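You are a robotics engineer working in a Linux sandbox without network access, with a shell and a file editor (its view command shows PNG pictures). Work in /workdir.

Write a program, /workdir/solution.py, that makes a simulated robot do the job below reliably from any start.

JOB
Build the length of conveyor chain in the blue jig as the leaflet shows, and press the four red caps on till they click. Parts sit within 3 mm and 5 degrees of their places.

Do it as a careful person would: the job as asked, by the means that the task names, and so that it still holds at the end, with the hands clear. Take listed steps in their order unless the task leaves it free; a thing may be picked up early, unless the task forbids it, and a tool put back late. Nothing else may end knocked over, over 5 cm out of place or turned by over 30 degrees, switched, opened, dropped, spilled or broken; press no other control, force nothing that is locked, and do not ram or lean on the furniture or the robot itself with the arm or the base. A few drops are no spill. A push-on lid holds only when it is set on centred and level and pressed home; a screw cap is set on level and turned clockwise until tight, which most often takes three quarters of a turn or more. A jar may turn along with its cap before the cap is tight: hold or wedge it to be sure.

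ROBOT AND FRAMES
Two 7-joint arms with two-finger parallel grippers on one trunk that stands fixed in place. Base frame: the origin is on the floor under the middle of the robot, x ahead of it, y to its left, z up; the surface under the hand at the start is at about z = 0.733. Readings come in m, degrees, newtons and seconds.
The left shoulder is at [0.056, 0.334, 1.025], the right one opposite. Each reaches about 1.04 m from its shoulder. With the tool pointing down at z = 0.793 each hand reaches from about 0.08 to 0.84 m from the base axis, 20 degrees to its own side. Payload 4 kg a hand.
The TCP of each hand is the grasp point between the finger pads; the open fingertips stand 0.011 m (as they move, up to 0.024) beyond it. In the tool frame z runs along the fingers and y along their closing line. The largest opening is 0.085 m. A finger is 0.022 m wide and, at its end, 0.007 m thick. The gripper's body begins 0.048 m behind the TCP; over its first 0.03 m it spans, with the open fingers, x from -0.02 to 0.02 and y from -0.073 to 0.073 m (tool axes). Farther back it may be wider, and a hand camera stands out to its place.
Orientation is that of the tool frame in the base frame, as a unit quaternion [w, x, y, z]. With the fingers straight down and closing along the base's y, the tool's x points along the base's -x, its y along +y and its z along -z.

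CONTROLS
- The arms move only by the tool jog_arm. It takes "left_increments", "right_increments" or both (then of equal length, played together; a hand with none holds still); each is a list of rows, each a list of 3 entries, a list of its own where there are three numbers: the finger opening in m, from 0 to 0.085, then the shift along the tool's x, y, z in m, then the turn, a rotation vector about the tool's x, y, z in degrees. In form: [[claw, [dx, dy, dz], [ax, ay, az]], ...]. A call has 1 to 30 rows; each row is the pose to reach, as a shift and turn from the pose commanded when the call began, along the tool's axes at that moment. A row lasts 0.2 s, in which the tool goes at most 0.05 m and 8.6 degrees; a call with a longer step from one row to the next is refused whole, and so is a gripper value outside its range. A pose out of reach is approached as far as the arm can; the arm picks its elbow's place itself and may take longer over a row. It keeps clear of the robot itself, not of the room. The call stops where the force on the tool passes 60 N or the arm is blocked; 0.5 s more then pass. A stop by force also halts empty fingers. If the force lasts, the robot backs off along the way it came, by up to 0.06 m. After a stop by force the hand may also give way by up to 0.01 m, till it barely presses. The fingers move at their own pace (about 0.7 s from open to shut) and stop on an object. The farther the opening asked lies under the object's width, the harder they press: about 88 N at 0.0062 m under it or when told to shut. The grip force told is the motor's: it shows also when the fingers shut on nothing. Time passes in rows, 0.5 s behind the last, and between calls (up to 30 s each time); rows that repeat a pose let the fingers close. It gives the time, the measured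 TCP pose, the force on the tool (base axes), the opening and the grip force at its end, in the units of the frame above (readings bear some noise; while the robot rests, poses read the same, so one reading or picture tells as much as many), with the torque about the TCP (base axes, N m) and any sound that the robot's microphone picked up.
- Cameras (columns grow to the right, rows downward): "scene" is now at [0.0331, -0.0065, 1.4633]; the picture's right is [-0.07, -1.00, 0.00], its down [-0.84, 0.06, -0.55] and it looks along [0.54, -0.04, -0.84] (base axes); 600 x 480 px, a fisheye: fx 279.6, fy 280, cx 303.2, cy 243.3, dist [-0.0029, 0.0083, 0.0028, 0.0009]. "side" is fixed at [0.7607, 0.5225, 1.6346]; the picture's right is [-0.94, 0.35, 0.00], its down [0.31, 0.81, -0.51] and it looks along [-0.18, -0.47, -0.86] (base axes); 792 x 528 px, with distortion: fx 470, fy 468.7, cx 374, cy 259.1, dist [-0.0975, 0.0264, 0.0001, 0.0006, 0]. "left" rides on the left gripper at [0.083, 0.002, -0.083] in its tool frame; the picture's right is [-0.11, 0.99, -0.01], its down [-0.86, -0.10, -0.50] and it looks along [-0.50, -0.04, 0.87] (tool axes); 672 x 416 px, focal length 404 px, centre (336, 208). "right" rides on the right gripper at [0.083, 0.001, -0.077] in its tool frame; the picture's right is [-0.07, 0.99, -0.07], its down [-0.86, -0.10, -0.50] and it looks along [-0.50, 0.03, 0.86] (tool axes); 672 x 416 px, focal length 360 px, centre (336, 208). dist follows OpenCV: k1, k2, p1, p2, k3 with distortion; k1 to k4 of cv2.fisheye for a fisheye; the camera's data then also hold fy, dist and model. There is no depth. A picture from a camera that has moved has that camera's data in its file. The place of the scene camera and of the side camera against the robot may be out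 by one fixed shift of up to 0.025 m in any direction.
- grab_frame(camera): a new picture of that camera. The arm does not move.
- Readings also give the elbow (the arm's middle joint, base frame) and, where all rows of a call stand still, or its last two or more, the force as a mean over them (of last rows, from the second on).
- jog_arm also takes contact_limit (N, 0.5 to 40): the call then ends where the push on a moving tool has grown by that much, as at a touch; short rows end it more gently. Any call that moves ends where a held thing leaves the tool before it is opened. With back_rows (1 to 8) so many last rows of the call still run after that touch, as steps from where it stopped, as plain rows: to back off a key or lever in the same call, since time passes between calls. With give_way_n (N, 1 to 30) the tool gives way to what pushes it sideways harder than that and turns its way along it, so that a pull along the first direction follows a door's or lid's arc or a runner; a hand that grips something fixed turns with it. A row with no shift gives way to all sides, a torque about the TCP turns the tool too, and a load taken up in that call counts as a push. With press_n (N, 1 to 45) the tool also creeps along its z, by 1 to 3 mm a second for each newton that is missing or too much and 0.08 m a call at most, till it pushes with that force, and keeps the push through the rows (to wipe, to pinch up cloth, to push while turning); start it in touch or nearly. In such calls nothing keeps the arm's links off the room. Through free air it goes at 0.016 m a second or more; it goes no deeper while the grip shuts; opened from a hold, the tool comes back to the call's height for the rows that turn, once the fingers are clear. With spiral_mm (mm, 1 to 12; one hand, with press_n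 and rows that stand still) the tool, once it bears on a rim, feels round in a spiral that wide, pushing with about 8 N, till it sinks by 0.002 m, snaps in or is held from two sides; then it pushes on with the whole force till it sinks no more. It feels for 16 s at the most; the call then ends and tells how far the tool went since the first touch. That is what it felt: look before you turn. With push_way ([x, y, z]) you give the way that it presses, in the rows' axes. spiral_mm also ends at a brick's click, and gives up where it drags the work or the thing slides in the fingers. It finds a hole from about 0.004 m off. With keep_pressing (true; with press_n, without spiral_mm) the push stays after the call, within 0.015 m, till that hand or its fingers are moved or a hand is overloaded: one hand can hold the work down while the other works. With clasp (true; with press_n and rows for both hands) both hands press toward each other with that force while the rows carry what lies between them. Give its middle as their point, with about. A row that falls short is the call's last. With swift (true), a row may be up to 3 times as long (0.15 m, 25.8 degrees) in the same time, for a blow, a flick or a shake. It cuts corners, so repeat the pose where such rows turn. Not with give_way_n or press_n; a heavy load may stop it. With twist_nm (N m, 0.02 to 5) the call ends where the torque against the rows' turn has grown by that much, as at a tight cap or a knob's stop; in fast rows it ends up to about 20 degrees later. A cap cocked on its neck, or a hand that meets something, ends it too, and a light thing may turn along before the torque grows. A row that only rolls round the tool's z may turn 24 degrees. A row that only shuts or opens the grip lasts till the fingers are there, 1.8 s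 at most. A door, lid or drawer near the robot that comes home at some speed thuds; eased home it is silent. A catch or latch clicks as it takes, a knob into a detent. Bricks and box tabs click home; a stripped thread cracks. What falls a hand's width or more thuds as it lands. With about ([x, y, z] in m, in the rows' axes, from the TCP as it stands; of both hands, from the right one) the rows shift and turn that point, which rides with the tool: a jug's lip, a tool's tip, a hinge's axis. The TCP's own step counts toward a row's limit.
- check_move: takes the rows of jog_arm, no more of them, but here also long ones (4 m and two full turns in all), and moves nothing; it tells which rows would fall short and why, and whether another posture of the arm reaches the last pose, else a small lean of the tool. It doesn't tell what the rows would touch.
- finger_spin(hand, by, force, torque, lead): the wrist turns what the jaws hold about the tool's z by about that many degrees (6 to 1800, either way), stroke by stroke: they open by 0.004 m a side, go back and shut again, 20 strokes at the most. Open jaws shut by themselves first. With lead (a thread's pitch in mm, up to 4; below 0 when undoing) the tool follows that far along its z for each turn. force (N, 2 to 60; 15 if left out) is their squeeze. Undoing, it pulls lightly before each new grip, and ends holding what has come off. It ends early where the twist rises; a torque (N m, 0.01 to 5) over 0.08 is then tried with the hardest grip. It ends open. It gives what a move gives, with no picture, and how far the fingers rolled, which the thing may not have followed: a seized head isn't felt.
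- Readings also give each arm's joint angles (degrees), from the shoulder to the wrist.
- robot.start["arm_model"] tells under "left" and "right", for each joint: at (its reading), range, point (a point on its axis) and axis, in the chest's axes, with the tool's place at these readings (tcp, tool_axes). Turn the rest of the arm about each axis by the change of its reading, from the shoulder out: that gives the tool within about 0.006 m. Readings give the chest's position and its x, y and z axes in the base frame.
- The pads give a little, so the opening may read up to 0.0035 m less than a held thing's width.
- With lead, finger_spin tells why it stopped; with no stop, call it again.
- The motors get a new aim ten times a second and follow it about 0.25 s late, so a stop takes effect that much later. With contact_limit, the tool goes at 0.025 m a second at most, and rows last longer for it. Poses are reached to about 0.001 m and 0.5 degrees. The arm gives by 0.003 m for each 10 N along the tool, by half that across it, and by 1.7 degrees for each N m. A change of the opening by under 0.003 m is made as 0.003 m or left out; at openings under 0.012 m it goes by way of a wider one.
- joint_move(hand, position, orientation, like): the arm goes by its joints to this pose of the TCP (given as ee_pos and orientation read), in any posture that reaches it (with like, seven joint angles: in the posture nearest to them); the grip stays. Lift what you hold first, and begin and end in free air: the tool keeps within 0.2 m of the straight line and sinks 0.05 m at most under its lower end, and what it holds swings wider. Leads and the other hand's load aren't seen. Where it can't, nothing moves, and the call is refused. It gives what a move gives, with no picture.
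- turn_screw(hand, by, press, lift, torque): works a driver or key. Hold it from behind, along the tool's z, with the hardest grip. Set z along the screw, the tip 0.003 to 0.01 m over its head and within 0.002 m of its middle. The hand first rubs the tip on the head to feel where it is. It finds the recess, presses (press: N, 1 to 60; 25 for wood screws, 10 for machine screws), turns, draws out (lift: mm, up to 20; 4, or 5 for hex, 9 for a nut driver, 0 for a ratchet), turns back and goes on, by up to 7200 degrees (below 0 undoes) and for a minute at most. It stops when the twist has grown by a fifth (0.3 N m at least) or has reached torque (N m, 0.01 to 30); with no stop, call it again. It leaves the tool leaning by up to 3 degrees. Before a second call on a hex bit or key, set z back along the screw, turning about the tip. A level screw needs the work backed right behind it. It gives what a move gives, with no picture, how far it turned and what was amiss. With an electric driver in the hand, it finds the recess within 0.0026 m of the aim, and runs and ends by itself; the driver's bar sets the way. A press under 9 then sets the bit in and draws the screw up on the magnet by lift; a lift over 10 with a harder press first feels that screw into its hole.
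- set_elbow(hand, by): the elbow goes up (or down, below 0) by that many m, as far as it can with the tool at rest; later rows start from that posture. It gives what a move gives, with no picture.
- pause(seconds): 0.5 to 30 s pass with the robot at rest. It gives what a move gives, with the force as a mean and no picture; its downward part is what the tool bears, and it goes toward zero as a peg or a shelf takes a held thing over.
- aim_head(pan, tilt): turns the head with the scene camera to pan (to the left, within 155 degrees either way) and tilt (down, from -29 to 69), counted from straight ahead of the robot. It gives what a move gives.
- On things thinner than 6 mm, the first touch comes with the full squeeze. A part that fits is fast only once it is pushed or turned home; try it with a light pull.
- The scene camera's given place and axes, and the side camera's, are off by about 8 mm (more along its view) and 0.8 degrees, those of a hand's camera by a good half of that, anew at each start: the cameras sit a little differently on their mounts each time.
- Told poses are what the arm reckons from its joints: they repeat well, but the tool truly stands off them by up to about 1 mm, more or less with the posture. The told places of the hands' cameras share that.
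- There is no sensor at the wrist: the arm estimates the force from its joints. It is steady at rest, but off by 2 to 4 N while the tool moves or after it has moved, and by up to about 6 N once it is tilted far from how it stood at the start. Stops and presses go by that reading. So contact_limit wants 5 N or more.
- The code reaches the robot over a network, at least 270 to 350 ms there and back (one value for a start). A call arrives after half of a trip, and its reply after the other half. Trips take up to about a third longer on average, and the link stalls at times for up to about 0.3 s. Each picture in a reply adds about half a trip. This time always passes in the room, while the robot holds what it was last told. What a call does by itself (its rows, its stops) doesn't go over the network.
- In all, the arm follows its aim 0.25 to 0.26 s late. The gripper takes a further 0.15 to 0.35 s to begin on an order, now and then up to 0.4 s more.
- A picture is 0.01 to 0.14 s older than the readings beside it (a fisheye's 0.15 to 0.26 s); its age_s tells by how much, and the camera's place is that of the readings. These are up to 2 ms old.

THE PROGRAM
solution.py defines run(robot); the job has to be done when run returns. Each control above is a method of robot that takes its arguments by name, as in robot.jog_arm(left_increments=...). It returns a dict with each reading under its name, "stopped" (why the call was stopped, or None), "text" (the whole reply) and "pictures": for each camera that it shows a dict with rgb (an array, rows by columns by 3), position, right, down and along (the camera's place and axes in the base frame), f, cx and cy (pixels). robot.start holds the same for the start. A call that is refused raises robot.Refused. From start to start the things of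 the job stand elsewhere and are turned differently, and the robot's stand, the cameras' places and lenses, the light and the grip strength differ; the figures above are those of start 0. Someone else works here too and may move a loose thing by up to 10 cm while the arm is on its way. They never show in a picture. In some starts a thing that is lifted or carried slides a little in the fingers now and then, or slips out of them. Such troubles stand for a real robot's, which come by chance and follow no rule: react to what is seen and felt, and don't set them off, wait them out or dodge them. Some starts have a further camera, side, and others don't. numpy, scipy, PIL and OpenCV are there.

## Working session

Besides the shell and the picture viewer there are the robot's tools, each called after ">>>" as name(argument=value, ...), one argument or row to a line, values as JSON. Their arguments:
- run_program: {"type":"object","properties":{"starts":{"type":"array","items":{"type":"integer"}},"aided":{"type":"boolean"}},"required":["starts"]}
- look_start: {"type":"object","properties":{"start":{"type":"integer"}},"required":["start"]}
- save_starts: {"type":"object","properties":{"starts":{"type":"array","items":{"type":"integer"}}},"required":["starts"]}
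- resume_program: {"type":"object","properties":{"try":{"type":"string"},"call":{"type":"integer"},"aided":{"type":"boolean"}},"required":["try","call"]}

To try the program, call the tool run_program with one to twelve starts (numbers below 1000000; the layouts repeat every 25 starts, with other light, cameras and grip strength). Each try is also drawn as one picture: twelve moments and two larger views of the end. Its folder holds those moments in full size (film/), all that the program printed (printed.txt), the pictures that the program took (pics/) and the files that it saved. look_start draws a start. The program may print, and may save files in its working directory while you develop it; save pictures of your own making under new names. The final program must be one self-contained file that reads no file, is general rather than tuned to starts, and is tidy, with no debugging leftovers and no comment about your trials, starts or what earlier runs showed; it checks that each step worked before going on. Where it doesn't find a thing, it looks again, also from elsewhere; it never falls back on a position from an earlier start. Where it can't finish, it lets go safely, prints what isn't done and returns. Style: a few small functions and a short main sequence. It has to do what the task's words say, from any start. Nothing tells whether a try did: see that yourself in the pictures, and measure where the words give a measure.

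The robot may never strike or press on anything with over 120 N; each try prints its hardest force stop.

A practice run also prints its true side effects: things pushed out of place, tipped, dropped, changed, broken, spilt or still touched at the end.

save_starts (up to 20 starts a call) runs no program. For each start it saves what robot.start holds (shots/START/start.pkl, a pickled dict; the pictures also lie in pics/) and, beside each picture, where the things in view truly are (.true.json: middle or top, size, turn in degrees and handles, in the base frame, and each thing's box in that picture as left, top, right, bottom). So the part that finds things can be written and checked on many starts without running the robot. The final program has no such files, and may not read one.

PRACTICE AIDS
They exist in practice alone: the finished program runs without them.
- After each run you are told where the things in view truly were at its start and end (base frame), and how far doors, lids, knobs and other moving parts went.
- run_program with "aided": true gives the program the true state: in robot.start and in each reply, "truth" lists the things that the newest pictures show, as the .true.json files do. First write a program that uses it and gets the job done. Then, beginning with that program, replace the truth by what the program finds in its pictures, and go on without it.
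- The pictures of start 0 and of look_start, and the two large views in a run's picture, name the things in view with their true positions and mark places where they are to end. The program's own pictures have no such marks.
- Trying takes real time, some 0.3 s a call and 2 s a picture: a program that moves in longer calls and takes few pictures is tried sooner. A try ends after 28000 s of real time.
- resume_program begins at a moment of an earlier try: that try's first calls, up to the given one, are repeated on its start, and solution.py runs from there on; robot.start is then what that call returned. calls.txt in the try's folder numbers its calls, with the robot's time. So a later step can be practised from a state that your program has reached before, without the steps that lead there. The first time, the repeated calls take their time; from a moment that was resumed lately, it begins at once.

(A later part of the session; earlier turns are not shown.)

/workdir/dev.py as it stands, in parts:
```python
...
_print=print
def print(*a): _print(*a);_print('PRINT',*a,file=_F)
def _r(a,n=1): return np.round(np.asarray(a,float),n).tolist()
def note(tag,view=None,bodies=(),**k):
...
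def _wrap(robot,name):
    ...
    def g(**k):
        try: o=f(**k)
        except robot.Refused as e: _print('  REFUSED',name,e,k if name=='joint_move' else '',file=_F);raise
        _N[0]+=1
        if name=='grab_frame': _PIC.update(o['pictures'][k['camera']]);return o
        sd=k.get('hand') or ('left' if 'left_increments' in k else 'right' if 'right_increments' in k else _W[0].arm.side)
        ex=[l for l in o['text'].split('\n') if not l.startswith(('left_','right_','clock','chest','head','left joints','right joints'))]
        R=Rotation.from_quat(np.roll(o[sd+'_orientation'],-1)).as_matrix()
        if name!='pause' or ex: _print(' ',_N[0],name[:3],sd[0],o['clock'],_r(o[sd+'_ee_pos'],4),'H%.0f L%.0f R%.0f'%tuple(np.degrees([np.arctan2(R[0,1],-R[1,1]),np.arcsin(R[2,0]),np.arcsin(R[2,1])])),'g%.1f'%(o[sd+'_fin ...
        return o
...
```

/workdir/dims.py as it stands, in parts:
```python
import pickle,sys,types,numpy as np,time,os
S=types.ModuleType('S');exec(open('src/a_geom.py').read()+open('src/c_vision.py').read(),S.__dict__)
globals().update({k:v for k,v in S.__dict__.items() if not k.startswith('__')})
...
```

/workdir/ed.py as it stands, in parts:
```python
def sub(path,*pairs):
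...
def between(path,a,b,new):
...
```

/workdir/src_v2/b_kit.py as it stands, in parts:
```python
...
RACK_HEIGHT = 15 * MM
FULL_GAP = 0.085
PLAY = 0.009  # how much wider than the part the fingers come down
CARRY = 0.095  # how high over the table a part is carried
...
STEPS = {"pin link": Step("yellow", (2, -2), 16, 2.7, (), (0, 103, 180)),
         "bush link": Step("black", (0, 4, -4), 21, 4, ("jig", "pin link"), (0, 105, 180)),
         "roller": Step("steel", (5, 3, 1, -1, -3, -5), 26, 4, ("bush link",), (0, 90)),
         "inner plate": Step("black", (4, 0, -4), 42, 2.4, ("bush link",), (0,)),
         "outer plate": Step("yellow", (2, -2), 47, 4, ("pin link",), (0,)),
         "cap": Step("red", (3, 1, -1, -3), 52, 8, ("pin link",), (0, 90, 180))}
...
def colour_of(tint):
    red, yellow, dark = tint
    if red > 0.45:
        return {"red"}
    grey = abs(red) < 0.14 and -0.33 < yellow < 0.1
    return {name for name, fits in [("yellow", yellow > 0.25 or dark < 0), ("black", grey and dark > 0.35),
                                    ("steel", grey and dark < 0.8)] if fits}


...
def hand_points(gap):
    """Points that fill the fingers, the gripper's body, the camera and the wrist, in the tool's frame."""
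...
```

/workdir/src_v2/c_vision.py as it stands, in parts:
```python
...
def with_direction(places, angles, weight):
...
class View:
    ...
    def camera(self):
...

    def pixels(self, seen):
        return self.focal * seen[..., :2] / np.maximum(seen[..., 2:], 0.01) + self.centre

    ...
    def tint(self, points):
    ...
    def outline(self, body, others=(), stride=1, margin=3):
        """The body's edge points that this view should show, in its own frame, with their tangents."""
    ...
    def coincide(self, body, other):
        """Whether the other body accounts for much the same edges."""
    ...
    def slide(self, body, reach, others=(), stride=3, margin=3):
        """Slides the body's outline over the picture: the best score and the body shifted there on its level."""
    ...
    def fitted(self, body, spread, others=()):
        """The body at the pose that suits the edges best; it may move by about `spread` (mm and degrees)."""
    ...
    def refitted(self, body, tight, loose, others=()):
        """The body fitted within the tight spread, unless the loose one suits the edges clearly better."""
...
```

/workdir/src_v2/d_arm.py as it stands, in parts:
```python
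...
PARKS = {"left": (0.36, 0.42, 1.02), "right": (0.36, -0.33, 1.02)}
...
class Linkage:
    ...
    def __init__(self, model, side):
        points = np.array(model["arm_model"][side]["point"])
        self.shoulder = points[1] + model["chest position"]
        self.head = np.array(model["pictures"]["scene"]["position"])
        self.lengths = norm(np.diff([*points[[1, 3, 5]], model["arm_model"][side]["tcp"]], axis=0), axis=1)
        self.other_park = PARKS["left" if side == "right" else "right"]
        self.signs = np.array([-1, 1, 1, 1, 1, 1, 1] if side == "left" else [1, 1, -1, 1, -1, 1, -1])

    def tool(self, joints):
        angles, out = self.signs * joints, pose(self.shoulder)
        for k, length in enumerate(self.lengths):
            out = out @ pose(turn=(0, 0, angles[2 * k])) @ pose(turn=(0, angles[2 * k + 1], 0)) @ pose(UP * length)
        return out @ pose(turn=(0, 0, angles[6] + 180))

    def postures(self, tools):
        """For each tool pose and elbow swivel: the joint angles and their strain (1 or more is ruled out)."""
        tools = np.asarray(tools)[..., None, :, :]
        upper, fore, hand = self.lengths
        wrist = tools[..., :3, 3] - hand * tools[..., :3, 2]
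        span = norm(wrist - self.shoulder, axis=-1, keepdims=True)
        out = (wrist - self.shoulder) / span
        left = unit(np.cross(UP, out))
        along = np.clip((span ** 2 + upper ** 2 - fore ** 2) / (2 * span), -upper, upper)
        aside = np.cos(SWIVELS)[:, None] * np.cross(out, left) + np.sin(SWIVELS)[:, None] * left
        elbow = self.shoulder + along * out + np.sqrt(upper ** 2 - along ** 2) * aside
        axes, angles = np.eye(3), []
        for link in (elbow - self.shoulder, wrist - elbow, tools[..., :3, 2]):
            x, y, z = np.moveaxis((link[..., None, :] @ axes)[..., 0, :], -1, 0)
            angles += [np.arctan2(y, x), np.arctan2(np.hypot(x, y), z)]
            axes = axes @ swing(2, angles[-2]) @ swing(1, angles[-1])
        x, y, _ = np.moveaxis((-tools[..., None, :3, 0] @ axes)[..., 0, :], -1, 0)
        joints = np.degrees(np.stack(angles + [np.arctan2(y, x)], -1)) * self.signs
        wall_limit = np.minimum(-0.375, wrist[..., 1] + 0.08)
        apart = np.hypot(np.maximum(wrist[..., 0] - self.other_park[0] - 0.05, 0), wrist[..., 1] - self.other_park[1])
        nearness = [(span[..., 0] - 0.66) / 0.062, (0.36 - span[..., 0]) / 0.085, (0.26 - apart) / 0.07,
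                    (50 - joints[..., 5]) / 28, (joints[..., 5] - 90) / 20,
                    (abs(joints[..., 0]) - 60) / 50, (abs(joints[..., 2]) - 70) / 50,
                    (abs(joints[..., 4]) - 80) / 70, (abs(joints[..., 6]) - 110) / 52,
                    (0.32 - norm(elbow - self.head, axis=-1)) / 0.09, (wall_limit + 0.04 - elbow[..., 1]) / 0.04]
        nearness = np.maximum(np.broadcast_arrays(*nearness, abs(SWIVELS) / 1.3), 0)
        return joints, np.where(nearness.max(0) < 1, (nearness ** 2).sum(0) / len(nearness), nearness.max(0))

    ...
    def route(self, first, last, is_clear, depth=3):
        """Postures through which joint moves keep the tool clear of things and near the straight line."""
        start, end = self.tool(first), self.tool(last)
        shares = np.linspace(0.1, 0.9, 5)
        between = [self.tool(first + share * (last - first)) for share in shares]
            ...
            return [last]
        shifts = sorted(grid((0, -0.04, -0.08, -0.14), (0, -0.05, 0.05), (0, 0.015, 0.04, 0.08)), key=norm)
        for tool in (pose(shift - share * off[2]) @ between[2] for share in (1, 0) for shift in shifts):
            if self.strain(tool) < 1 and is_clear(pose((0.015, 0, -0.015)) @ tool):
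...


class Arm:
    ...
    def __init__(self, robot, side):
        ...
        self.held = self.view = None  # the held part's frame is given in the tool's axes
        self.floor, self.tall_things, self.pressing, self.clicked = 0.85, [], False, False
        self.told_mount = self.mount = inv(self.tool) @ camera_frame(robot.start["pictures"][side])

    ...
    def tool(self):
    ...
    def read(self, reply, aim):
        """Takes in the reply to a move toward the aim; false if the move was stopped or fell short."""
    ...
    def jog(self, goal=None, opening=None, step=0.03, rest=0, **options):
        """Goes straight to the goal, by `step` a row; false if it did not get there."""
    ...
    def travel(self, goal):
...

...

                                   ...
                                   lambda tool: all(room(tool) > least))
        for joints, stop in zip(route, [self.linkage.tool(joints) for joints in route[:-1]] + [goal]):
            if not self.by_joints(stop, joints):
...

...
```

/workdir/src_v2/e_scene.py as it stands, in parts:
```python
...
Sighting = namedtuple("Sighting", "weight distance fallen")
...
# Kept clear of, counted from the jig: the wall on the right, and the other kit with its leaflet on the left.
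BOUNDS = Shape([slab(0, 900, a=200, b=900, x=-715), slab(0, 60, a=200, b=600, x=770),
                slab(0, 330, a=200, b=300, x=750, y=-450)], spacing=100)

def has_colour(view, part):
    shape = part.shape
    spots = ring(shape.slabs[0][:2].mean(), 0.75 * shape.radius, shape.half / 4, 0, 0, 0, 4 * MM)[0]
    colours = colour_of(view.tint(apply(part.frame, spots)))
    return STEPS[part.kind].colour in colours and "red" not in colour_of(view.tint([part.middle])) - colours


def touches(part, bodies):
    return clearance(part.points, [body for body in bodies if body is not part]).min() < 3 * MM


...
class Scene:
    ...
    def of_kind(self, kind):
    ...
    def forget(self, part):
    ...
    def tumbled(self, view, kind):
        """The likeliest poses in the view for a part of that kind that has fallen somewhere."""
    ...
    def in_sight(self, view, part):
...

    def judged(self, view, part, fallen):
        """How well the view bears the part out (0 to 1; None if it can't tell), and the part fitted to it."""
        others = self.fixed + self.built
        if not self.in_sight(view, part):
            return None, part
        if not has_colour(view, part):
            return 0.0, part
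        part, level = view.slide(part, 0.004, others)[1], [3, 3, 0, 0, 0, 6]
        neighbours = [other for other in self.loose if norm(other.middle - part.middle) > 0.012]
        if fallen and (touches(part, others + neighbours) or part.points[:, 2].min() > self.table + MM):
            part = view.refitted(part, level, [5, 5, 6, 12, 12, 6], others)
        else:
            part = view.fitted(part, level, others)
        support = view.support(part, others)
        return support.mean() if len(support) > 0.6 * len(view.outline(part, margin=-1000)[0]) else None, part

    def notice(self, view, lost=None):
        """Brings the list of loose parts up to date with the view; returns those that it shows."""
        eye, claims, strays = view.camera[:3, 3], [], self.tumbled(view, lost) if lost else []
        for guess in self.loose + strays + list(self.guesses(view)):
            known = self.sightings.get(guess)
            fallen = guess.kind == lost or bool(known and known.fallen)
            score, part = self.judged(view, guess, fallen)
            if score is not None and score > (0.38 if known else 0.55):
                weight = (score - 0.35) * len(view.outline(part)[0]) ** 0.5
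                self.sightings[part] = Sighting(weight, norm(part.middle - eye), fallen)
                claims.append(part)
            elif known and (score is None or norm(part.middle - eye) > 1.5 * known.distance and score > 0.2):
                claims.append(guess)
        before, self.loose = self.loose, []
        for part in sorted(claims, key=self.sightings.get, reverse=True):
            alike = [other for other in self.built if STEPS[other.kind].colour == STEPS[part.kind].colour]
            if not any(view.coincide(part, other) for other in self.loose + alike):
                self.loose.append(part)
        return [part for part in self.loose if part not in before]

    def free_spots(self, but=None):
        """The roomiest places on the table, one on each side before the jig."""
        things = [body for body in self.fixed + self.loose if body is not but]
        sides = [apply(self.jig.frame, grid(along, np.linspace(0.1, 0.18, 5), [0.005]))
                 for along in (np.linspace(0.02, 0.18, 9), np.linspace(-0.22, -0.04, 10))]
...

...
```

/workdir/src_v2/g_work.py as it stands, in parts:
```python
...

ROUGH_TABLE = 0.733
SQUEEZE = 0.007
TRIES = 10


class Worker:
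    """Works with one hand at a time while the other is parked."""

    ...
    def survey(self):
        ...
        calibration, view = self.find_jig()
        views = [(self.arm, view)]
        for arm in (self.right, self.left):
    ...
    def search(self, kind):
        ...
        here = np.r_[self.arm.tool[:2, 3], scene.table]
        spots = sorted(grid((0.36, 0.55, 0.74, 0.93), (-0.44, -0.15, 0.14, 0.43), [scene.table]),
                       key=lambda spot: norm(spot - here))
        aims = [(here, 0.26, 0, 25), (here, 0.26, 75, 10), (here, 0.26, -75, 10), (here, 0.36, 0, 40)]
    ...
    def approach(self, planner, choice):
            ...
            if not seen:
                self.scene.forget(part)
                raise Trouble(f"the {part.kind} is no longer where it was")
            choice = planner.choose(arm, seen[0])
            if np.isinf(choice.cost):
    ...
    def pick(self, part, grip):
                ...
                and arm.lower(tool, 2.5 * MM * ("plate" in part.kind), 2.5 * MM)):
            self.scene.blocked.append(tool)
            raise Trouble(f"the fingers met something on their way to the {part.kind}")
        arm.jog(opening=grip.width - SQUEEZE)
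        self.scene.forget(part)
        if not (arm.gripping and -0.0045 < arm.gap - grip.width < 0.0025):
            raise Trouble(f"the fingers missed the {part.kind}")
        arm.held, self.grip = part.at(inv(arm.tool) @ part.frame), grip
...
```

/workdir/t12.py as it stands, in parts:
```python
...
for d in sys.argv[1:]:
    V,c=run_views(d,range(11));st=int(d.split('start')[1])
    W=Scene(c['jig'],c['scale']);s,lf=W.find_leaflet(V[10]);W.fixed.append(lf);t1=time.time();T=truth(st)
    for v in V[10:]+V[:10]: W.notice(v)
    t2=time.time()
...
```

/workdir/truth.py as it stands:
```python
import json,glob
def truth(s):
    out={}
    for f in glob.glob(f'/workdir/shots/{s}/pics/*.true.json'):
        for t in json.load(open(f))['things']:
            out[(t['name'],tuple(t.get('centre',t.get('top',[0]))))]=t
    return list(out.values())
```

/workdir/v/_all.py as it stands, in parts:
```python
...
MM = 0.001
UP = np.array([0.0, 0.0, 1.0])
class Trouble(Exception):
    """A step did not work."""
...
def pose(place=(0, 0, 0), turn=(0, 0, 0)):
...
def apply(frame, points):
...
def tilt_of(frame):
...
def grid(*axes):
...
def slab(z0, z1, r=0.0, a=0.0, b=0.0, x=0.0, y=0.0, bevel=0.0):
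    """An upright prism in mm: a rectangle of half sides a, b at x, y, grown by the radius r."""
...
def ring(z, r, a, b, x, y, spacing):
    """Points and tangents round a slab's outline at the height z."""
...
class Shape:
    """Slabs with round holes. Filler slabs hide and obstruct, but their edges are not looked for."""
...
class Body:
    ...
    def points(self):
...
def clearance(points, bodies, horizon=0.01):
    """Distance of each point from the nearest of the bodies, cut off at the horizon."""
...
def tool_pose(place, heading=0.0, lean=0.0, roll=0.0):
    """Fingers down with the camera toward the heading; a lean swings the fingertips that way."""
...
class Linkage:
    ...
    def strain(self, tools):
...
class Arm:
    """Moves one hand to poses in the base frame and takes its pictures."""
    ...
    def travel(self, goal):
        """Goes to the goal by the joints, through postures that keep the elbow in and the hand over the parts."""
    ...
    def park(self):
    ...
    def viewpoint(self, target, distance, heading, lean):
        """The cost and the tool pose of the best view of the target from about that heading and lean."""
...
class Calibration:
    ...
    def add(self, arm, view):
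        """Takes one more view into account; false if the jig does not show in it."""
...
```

View /workdir/v/show.png

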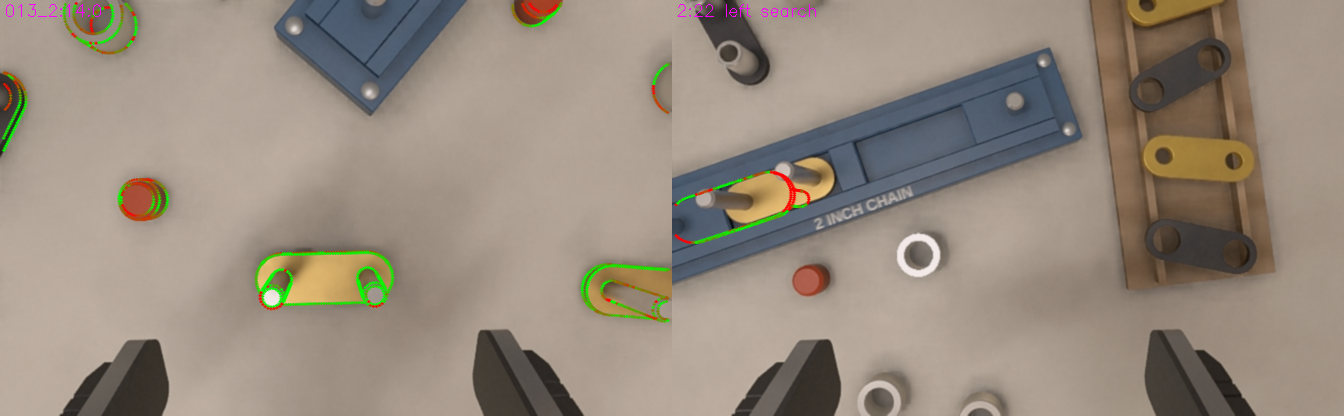

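```bash
cd /workdir && python3 - <<'E'
from ed import *
sub('src/b_kit.py','grey and dark < 0.8','grey and dark < 1')
sub('src/d_arm.py','''        self.other_park = PARKS["left" if side == "right" else "right"]
''','''        self.other_park = PARKS["left" if side == "right" else "right"]
        self.wall = pose((0, -0.47, 0), (0, 0, 90))  # assumed close till the jig is found; x points away from it
''','''        wall_limit = np.minimum(-0.375, wrist[..., 1] + 0.08)
''','','''                    (0.32 - norm(elbow - self.head, axis=-1)) / 0.09, (wall_limit + 0.04 - elbow[..., 1]) / 0.04]''',
'''                    (0.32 - norm(elbow - self.head, axis=-1)) / 0.09,
                    (0.17 - self.from_wall(elbow)) / 0.06, (0.15 - self.from_wall(wrist)) / 0.055]''')
between('src/d_arm.py','    def tool(self, joints):','    def postures','''    def from_wall(self, points):
        return (points - self.wall[:3, 3]) @ self.wall[:3, 0]

    def frames(self, joints):
        """The frames of the elbow, the wrist and the tool."""
        angles, out = self.signs * joints, [pose(self.shoulder)]
        for twist, bend, length in zip(angles[::2], angles[1::2], self.lengths):
            out.append(out[-1] @ pose(turn=(0, 0, twist)) @ pose(turn=(0, bend, 0)) @ pose(UP * length))
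        return np.array([out[1], out[2], out[3] @ pose(turn=(0, 0, angles[6] + 180))])

''')
between('src/d_arm.py','        start, end = self.tool(first)','        shifts = sorted(grid((0, -0.04','''        shares = np.array([0, 0.1, 0.3, 0.5, 0.7, 0.9, 1])
        frames = np.array([self.frames(first + share * (last - first)) for share in shares])
        tools, room = frames[:, 2], self.from_wall(frames[:, :2, :3, 3]).min(1)
        off = (tools - tools[0])[:, :3, 3] - np.outer(shares, (tools[-1] - tools[0])[:3, 3])
        tame = norm(off, axis=1).max() < 0.06 and room.min() > min(room[0], room[-1], 0.11) - 0.01
        if depth == 0 or (tame and all(map(is_clear, tools[1:-1]))):
            return [last]
''')
sub('src/d_arm.py','pose(shift - share * off[2]) @ between[2]','pose(shift - share * off[3]) @ tools[3]','self.linkage.tool(joints) for','self.linkage.frames(joints)[2] for')
sub('src/c_vision.py','''    def pixels(self, seen):''','''    def without(self, bodies):
        """The same view with the edges played down that these bodies account for."""
        drawn = [self.drawn(inv(self.camera) @ body.frame, self.outline(body, bodies)) for body in bodies]
        tree = cKDTree(np.vstack([with_direction(*pair, 4) for pair in drawn]))
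        other = copy.copy(self)
        other.strengths = self.strengths * np.where(tree.query(self.tree.data)[0] < 3.5, 0.3, 1)
        vars(other).pop("maps", None)
        return other

    def pixels(self, seen):''')
sub('src/e_scene.py','0.75 * shape.radius, shape.half / 4, 0, 0, 0, 4 * MM)[0]\n    colours = colour_of(view.tint(apply(part.frame, spots)))','0.8 * shape.radius, shape.half, 0, 0, 0, 4 * MM)[0]\n    colours = colour_of(view.tint(apply(part.frame, spots)))')
between('src/e_scene.py','def has_colour','def touches','''def flesh(part):
    """Points that lie well within the part's plate or wall."""
    shape = part.shape
    return apply(part.frame, ring(shape.slabs[0][:2].mean(), 0.8 * shape.radius, shape.half, 0, 0, 0, 4 * MM)[0])


def has_colour(view, part):
    colours = colour_of(view.tint(flesh(part)))
    return STEPS[part.kind].colour in colours and "red" not in colour_of(view.tint([part.middle])) - colours


''')
between('src/e_scene.py','    def judged(','    def free_spots','''    def judged(self, view, part, fallen):
        """How well the view bears the part out (0 to 1; None if it can't tell), and the part fitted to it."""
        others = self.fixed + self.built
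        if not self.in_sight(view, part):
            return None, part
        if (fallen or part not in self.loose) and not has_colour(view, part):
            return 0.0, part
        part, level = view.slide(part, 0.004, others)[1], [3, 3, 0, 0, 0, 6]
        neighbours = [other for other in self.loose if norm(other.middle - part.middle) > 0.012]
        if fallen and (touches(part, others + neighbours) or part.points[:, 2].min() > self.table + MM):
            part = view.refitted(part, level, [5, 5, 6, 12, 12, 6], others)
        else:
            part = view.fitted(part, level, others)
        support = view.support(part, others)
        return support.mean() if len(support) > 0.6 * len(view.outline(part, margin=-1000)[0]) else None, part

    def notice(self, view, lost=None):
        """Brings the list of loose parts up to date with the view; returns those that it shows."""
        eye, claims = view.camera[:3, 3], []
        guesses = [(guess, view) for guess in self.loose + list(self.guesses(view))]
        if lost:
            rest = view.without(self.fixed + self.built + self.loose)
            guesses += [(guess, rest) for guess in self.tumbled(rest, lost)]
        for guess, evidence in guesses:
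            known = self.sightings.get(guess)
            fallen = known.fallen if known else guess.kind == lost
            score, part = self.judged(evidence, guess, fallen)
            if score is not None and score > (0.38 if known else 0.55):
                weight = (score - 0.35) * len(view.outline(part)[0]) ** 0.5
                self.sightings[part] = Sighting(weight, norm(part.middle - eye), fallen)
                claims.append(part)
            elif known and (score is None or norm(part.middle - eye) > 1.5 * known.distance and score > 0.2):
                claims.append(guess)
        before, self.loose = self.loose, []
        for part in sorted(claims, key=self.sightings.get, reverse=True):
            alike = [other for other in self.built if STEPS[other.kind].colour == STEPS[part.kind].colour]
            overlap = (clearance(flesh(part), self.of_kind(part.kind)) < -MM).mean()
            if overlap < 0.15 and not any(view.coincide(part, other) for other in self.loose + alike):
                self.loose.append(part)
        return [part for part in self.loose if part not in before]

''')
sub('src/e_scene.py','''BOUNDS = Shape([slab(0, 900, a=200, b=900, x=-715)''','''WALL = pose((-0.53, 0, 0))
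BOUNDS = Shape([slab(0, 900, a=200, b=900, x=-720)''')
between('src/g_work.py','        views = [(self.arm, view)]','            taken = ','''        views, frame = [(self.arm, view)], calibration.jig_frame
        for arm in self.arms:
            arm.linkage.wall, arm.tall_things = frame @ WALL, [Body("bounds", BOUNDS, frame)]
        for arm in (self.right, self.left):
            aims = [(apply(frame, (x * arm.outward, y, 0)), distance, heading * arm.outward, lean)
                    for x, y, distance, heading, lean in SURVEY]
''')
sub('src/g_work.py','TRIES = 10\n','''TRIES = 10
# Where each hand looks first: outward and back from the jig's middle, from what distance, heading and lean.
SURVEY = [(0, 0.1, 0.4, 0, 15), (0.04, 0, 0.235, -80, 15), (0.02, 0.01, 0.245, 0, 45),
          (0.22, 0.12, 0.42, 0, 15), (0.3, 0, 0.42, 0, 30), (0.25, -0.2, 0.42, 0, 45)]
''','arm.gap - grip.width < 0.0025','arm.gap - grip.width < 0.004',
'''        spots = sorted(grid((0.36, 0.55, 0.74, 0.93), (-0.44, -0.15, 0.14, 0.43), [scene.table]),
''','''        spots = sorted(apply(scene.jig.frame, grid((-0.38, -0.12, 0.14, 0.42), (0.22, 0.04, -0.14, -0.32), [0])),
''','''                self.scene.forget(part)
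                raise Trouble(f"the {part.kind} is no longer''','''                self.scene.forget(part)
                self.scene.blocked.append(part.frame @ grip.frame)
                raise Trouble(f"the {part.kind} is no longer''',
'''            raise Trouble(f"the fingers missed''','''            self.scene.blocked.append(tool)
            raise Trouble(f"the fingers missed''')
sub('t12.py','range(11)','range(14)','V[10])','V[13])','V[10:]+V[:10]','V[13:]+V[:13]')
E
(OMP_NUM_THREADS=1 python3 t12.py 013_start{1,2,3,5,6,7} 2>&1 | tail -8 ) & (OMP_NUM_THREADS=1 python3 t12.py 013_start{9,11,12,13,21} 2>&1 | tail -8); wait
```

```text
9 0.84 [2, 3, 6, 3, 2, 4] miss [] tilts [] 0.8
11 0.85 [2, 3, 6, 3, 2, 4] miss [] tilts [] 1.27
12 0.89 [2, 3, 6, 3, 2, 4] miss [] tilts [] 1.05
13 0.87 [2, 3, 6, 3, 2, 4] miss [] tilts [] 1.14
21 0.88 [2, 3, 6, 3, 2, 4] miss [] tilts [] 1.27
1 0.87 [2, 3, 6, 3, 2, 4] miss [] tilts [] 0.93
2 0.89 [2, 3, 6, 3, 2, 4] miss [] tilts [] 1.3
3 0.49 [2, 1, 5, 3, 2, 4] miss ['bush link', 'bush link', 'chain roller'] tilts [] 0.83
5 0.0 [2, 3, 6, 3, 2, 4] miss [] tilts [] 1.42
6 0.0 [2, 3, 6, 3, 2, 4] miss [] tilts [] 1.25
7 0.0 [2, 3, 6, 3, 2, 4] miss [] tilts [] 1.16
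```

```bash
cd /workdir && cat > t16.py <<'E'
from load import *
class Fake:
    class Refused(Exception): pass
    def __init__(s,st): s.start=pickle.load(open(f'shots/{st}/start.pkl','rb'));s.r=dict(s.start,stopped=None,text='');s.worst=9;s.n=0
    def joint_move(s,hand,position,orientation,like):
        a=np.array(s.r[hand+'_joint angles']);b=np.array(like);L=s.arms[hand].linkage;s.n+=1
        s.worst=min(s.worst,min(((L.frames(a+t*(b-a))[:2,:3,3]-s.wall[:3,3])@s.wall[:3,0]).min() for t in np.linspace(0,1,12)))
        s.r=dict(s.r);s.r.update({hand+'_joint angles':like,hand+'_ee_pos':position,hand+'_orientation':orientation});return s.r
if __name__=='__main__':
  for st,j in((14,(.568,.05,93.6)),(14,(.568,.05,82)),(21,(.631,.062,100.2)),(7,(.664,.033,102.4)),(9,(.597,-.097,82.1)),(11,(.571,-.004,87.9))):
    R=Fake(st);J=pose((*j[:2],.73),(0,0,j[2]));R.arms={s:Arm(R,s) for s in PARKS};R.wall=J@WALL;out=[]
    a=R.arms['right'];a.travel(a.viewpoint((.58,-.03,.733),.4,0,30)[1]);out.append(round(R.worst,3))
    for a in(R.arms['right'],R.arms['left']):
        a.linkage.wall=R.wall;a.tall_things=[Body('b',BOUNDS,J)]
        for x,y,d,h,l in SURVEY:
            c,t=a.viewpoint(apply(J,(x*a.outward,y,0)),d,h*a.outward,l);out.append(round(c,1))
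            if t is not None: a.travel(t)
        a.park()
    print(j,*out,'wall',round(R.worst,3),R.n,'park',R.arms['right'].linkage.strain(tool_pose(PARKS['right'])).round(2))
E
python3 t16.py 2>&1 | tail
```

```text
(0.568, 0.05, 93.6) 0.162 0.0 0.0 0.4 0.0 0.1 0.1 0.0 0.0 0.7 0.0 0.1 0.1 wall 0.162 20 park 0.0
(0.568, 0.05, 82) 0.108 0.0 0.0 0.4 0.1 0.3 0.2 0.0 0.0 0.7 0.0 0.1 0.1 wall 0.108 19 park 0.06
(0.631, 0.062, 100.2) 0.138 0.0 0.0 0.7 0.0 0.0 0.1 0.0 0.0 0.7 0.0 0.1 0.1 wall 0.138 19 park 0.0
(0.664, 0.033, 102.4) 0.302 0.0 inf 0.7 0.0 0.0 0.1 0.0 0.0 1.0 0.0 0.1 0.1 wall 0.241 17 park 0.0
(0.597, -0.097, 82.1) 0.236 0.0 0.0 0.7 0.0 0.1 0.1 0.0 0.0 0.4 0.0 0.0 0.1 wall 0.1 21 park 0.0
(0.571, -0.004, 87.9) 0.127 0.0 inf 0.4 0.0 0.1 0.1 0.0 inf 0.2 0.0 0.1 0.1 wall 0.127 16 park 0.0
```

```bash
cd /workdir && python3 - <<'E'
from ed import *
sub('src/g_work.py','ROUGH_TABLE = 0.733\n','')
sub('src/b_kit.py','FULL_GAP = 0.085\n','ROUGH_TABLE = 0.733\nFULL_GAP = 0.085\n')
sub('src/d_arm.py','''        self.floor, self.tall_things, self.pressing, self.clicked = 0.85, [], False, False
''','''        self.floor, self.tall_things = ROUGH_TABLE + CARRY, []  # what a travelling hand keeps over and clear of
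        self.pressing = self.clicked = False
''')
sub('dev.py',"""'F',_r(o[sd+'_ft_force']),""","""'F',_r(o[sd+'_ft_force']),*(['WALL%.3f'%w] if (w:=_W[0].right.linkage.from_wall(np.array(o['right_elbow'])))<.11 else []),""")
E
cat > drop.py <<'E'
# ---- development only: forced drops
_pick=Worker.pick;_SEEN=set();_RNG=[]
def _droppick(self,part,grip):
    _pick(self,part,grip);arm=self.arm;key=len(self.scene.built)
    if not _RNG: _RNG.append(np.random.default_rng(int(self.scene.scale*1e6)))
    g=_RNG[0]
    if key in _SEEN: return
    _SEEN.add(key)
    if g.random()>{'roller':.15,'cap':.35}.get(part.kind,.3): return
    for _ in range(200):
        t=pose((*g.uniform(-.04,.04,2),0.005))@arm.aim@pose(turn=(0,g.uniform(-60,60),g.uniform(-20,20)))
        P=apply(t,hand_points(FULL_GAP))
        if arm.linkage.strain(t)<.3 and P[:,2].min()>arm.floor and clearance(P,arm.tall_things).min()>.009: break
    else: t=arm.aim
    arm.travel(t);note('DROP',tilt=tilt_of(arm.tool@arm.held.frame));arm.held=None;arm.jog(opening=arm.gap+.01);arm.read(arm.robot.pause(seconds=1),arm.aim)
    raise Trouble('')
Worker.pick=_droppick
def print(*a):
    if not str(a[0]).startswith('Trying'): _print(str(' '.join(map(str,a)))[:70])
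    _print('PRINT',*a,file=_F)
E
./build.sh dev.py drop.py
```

```text
1467 lines
```

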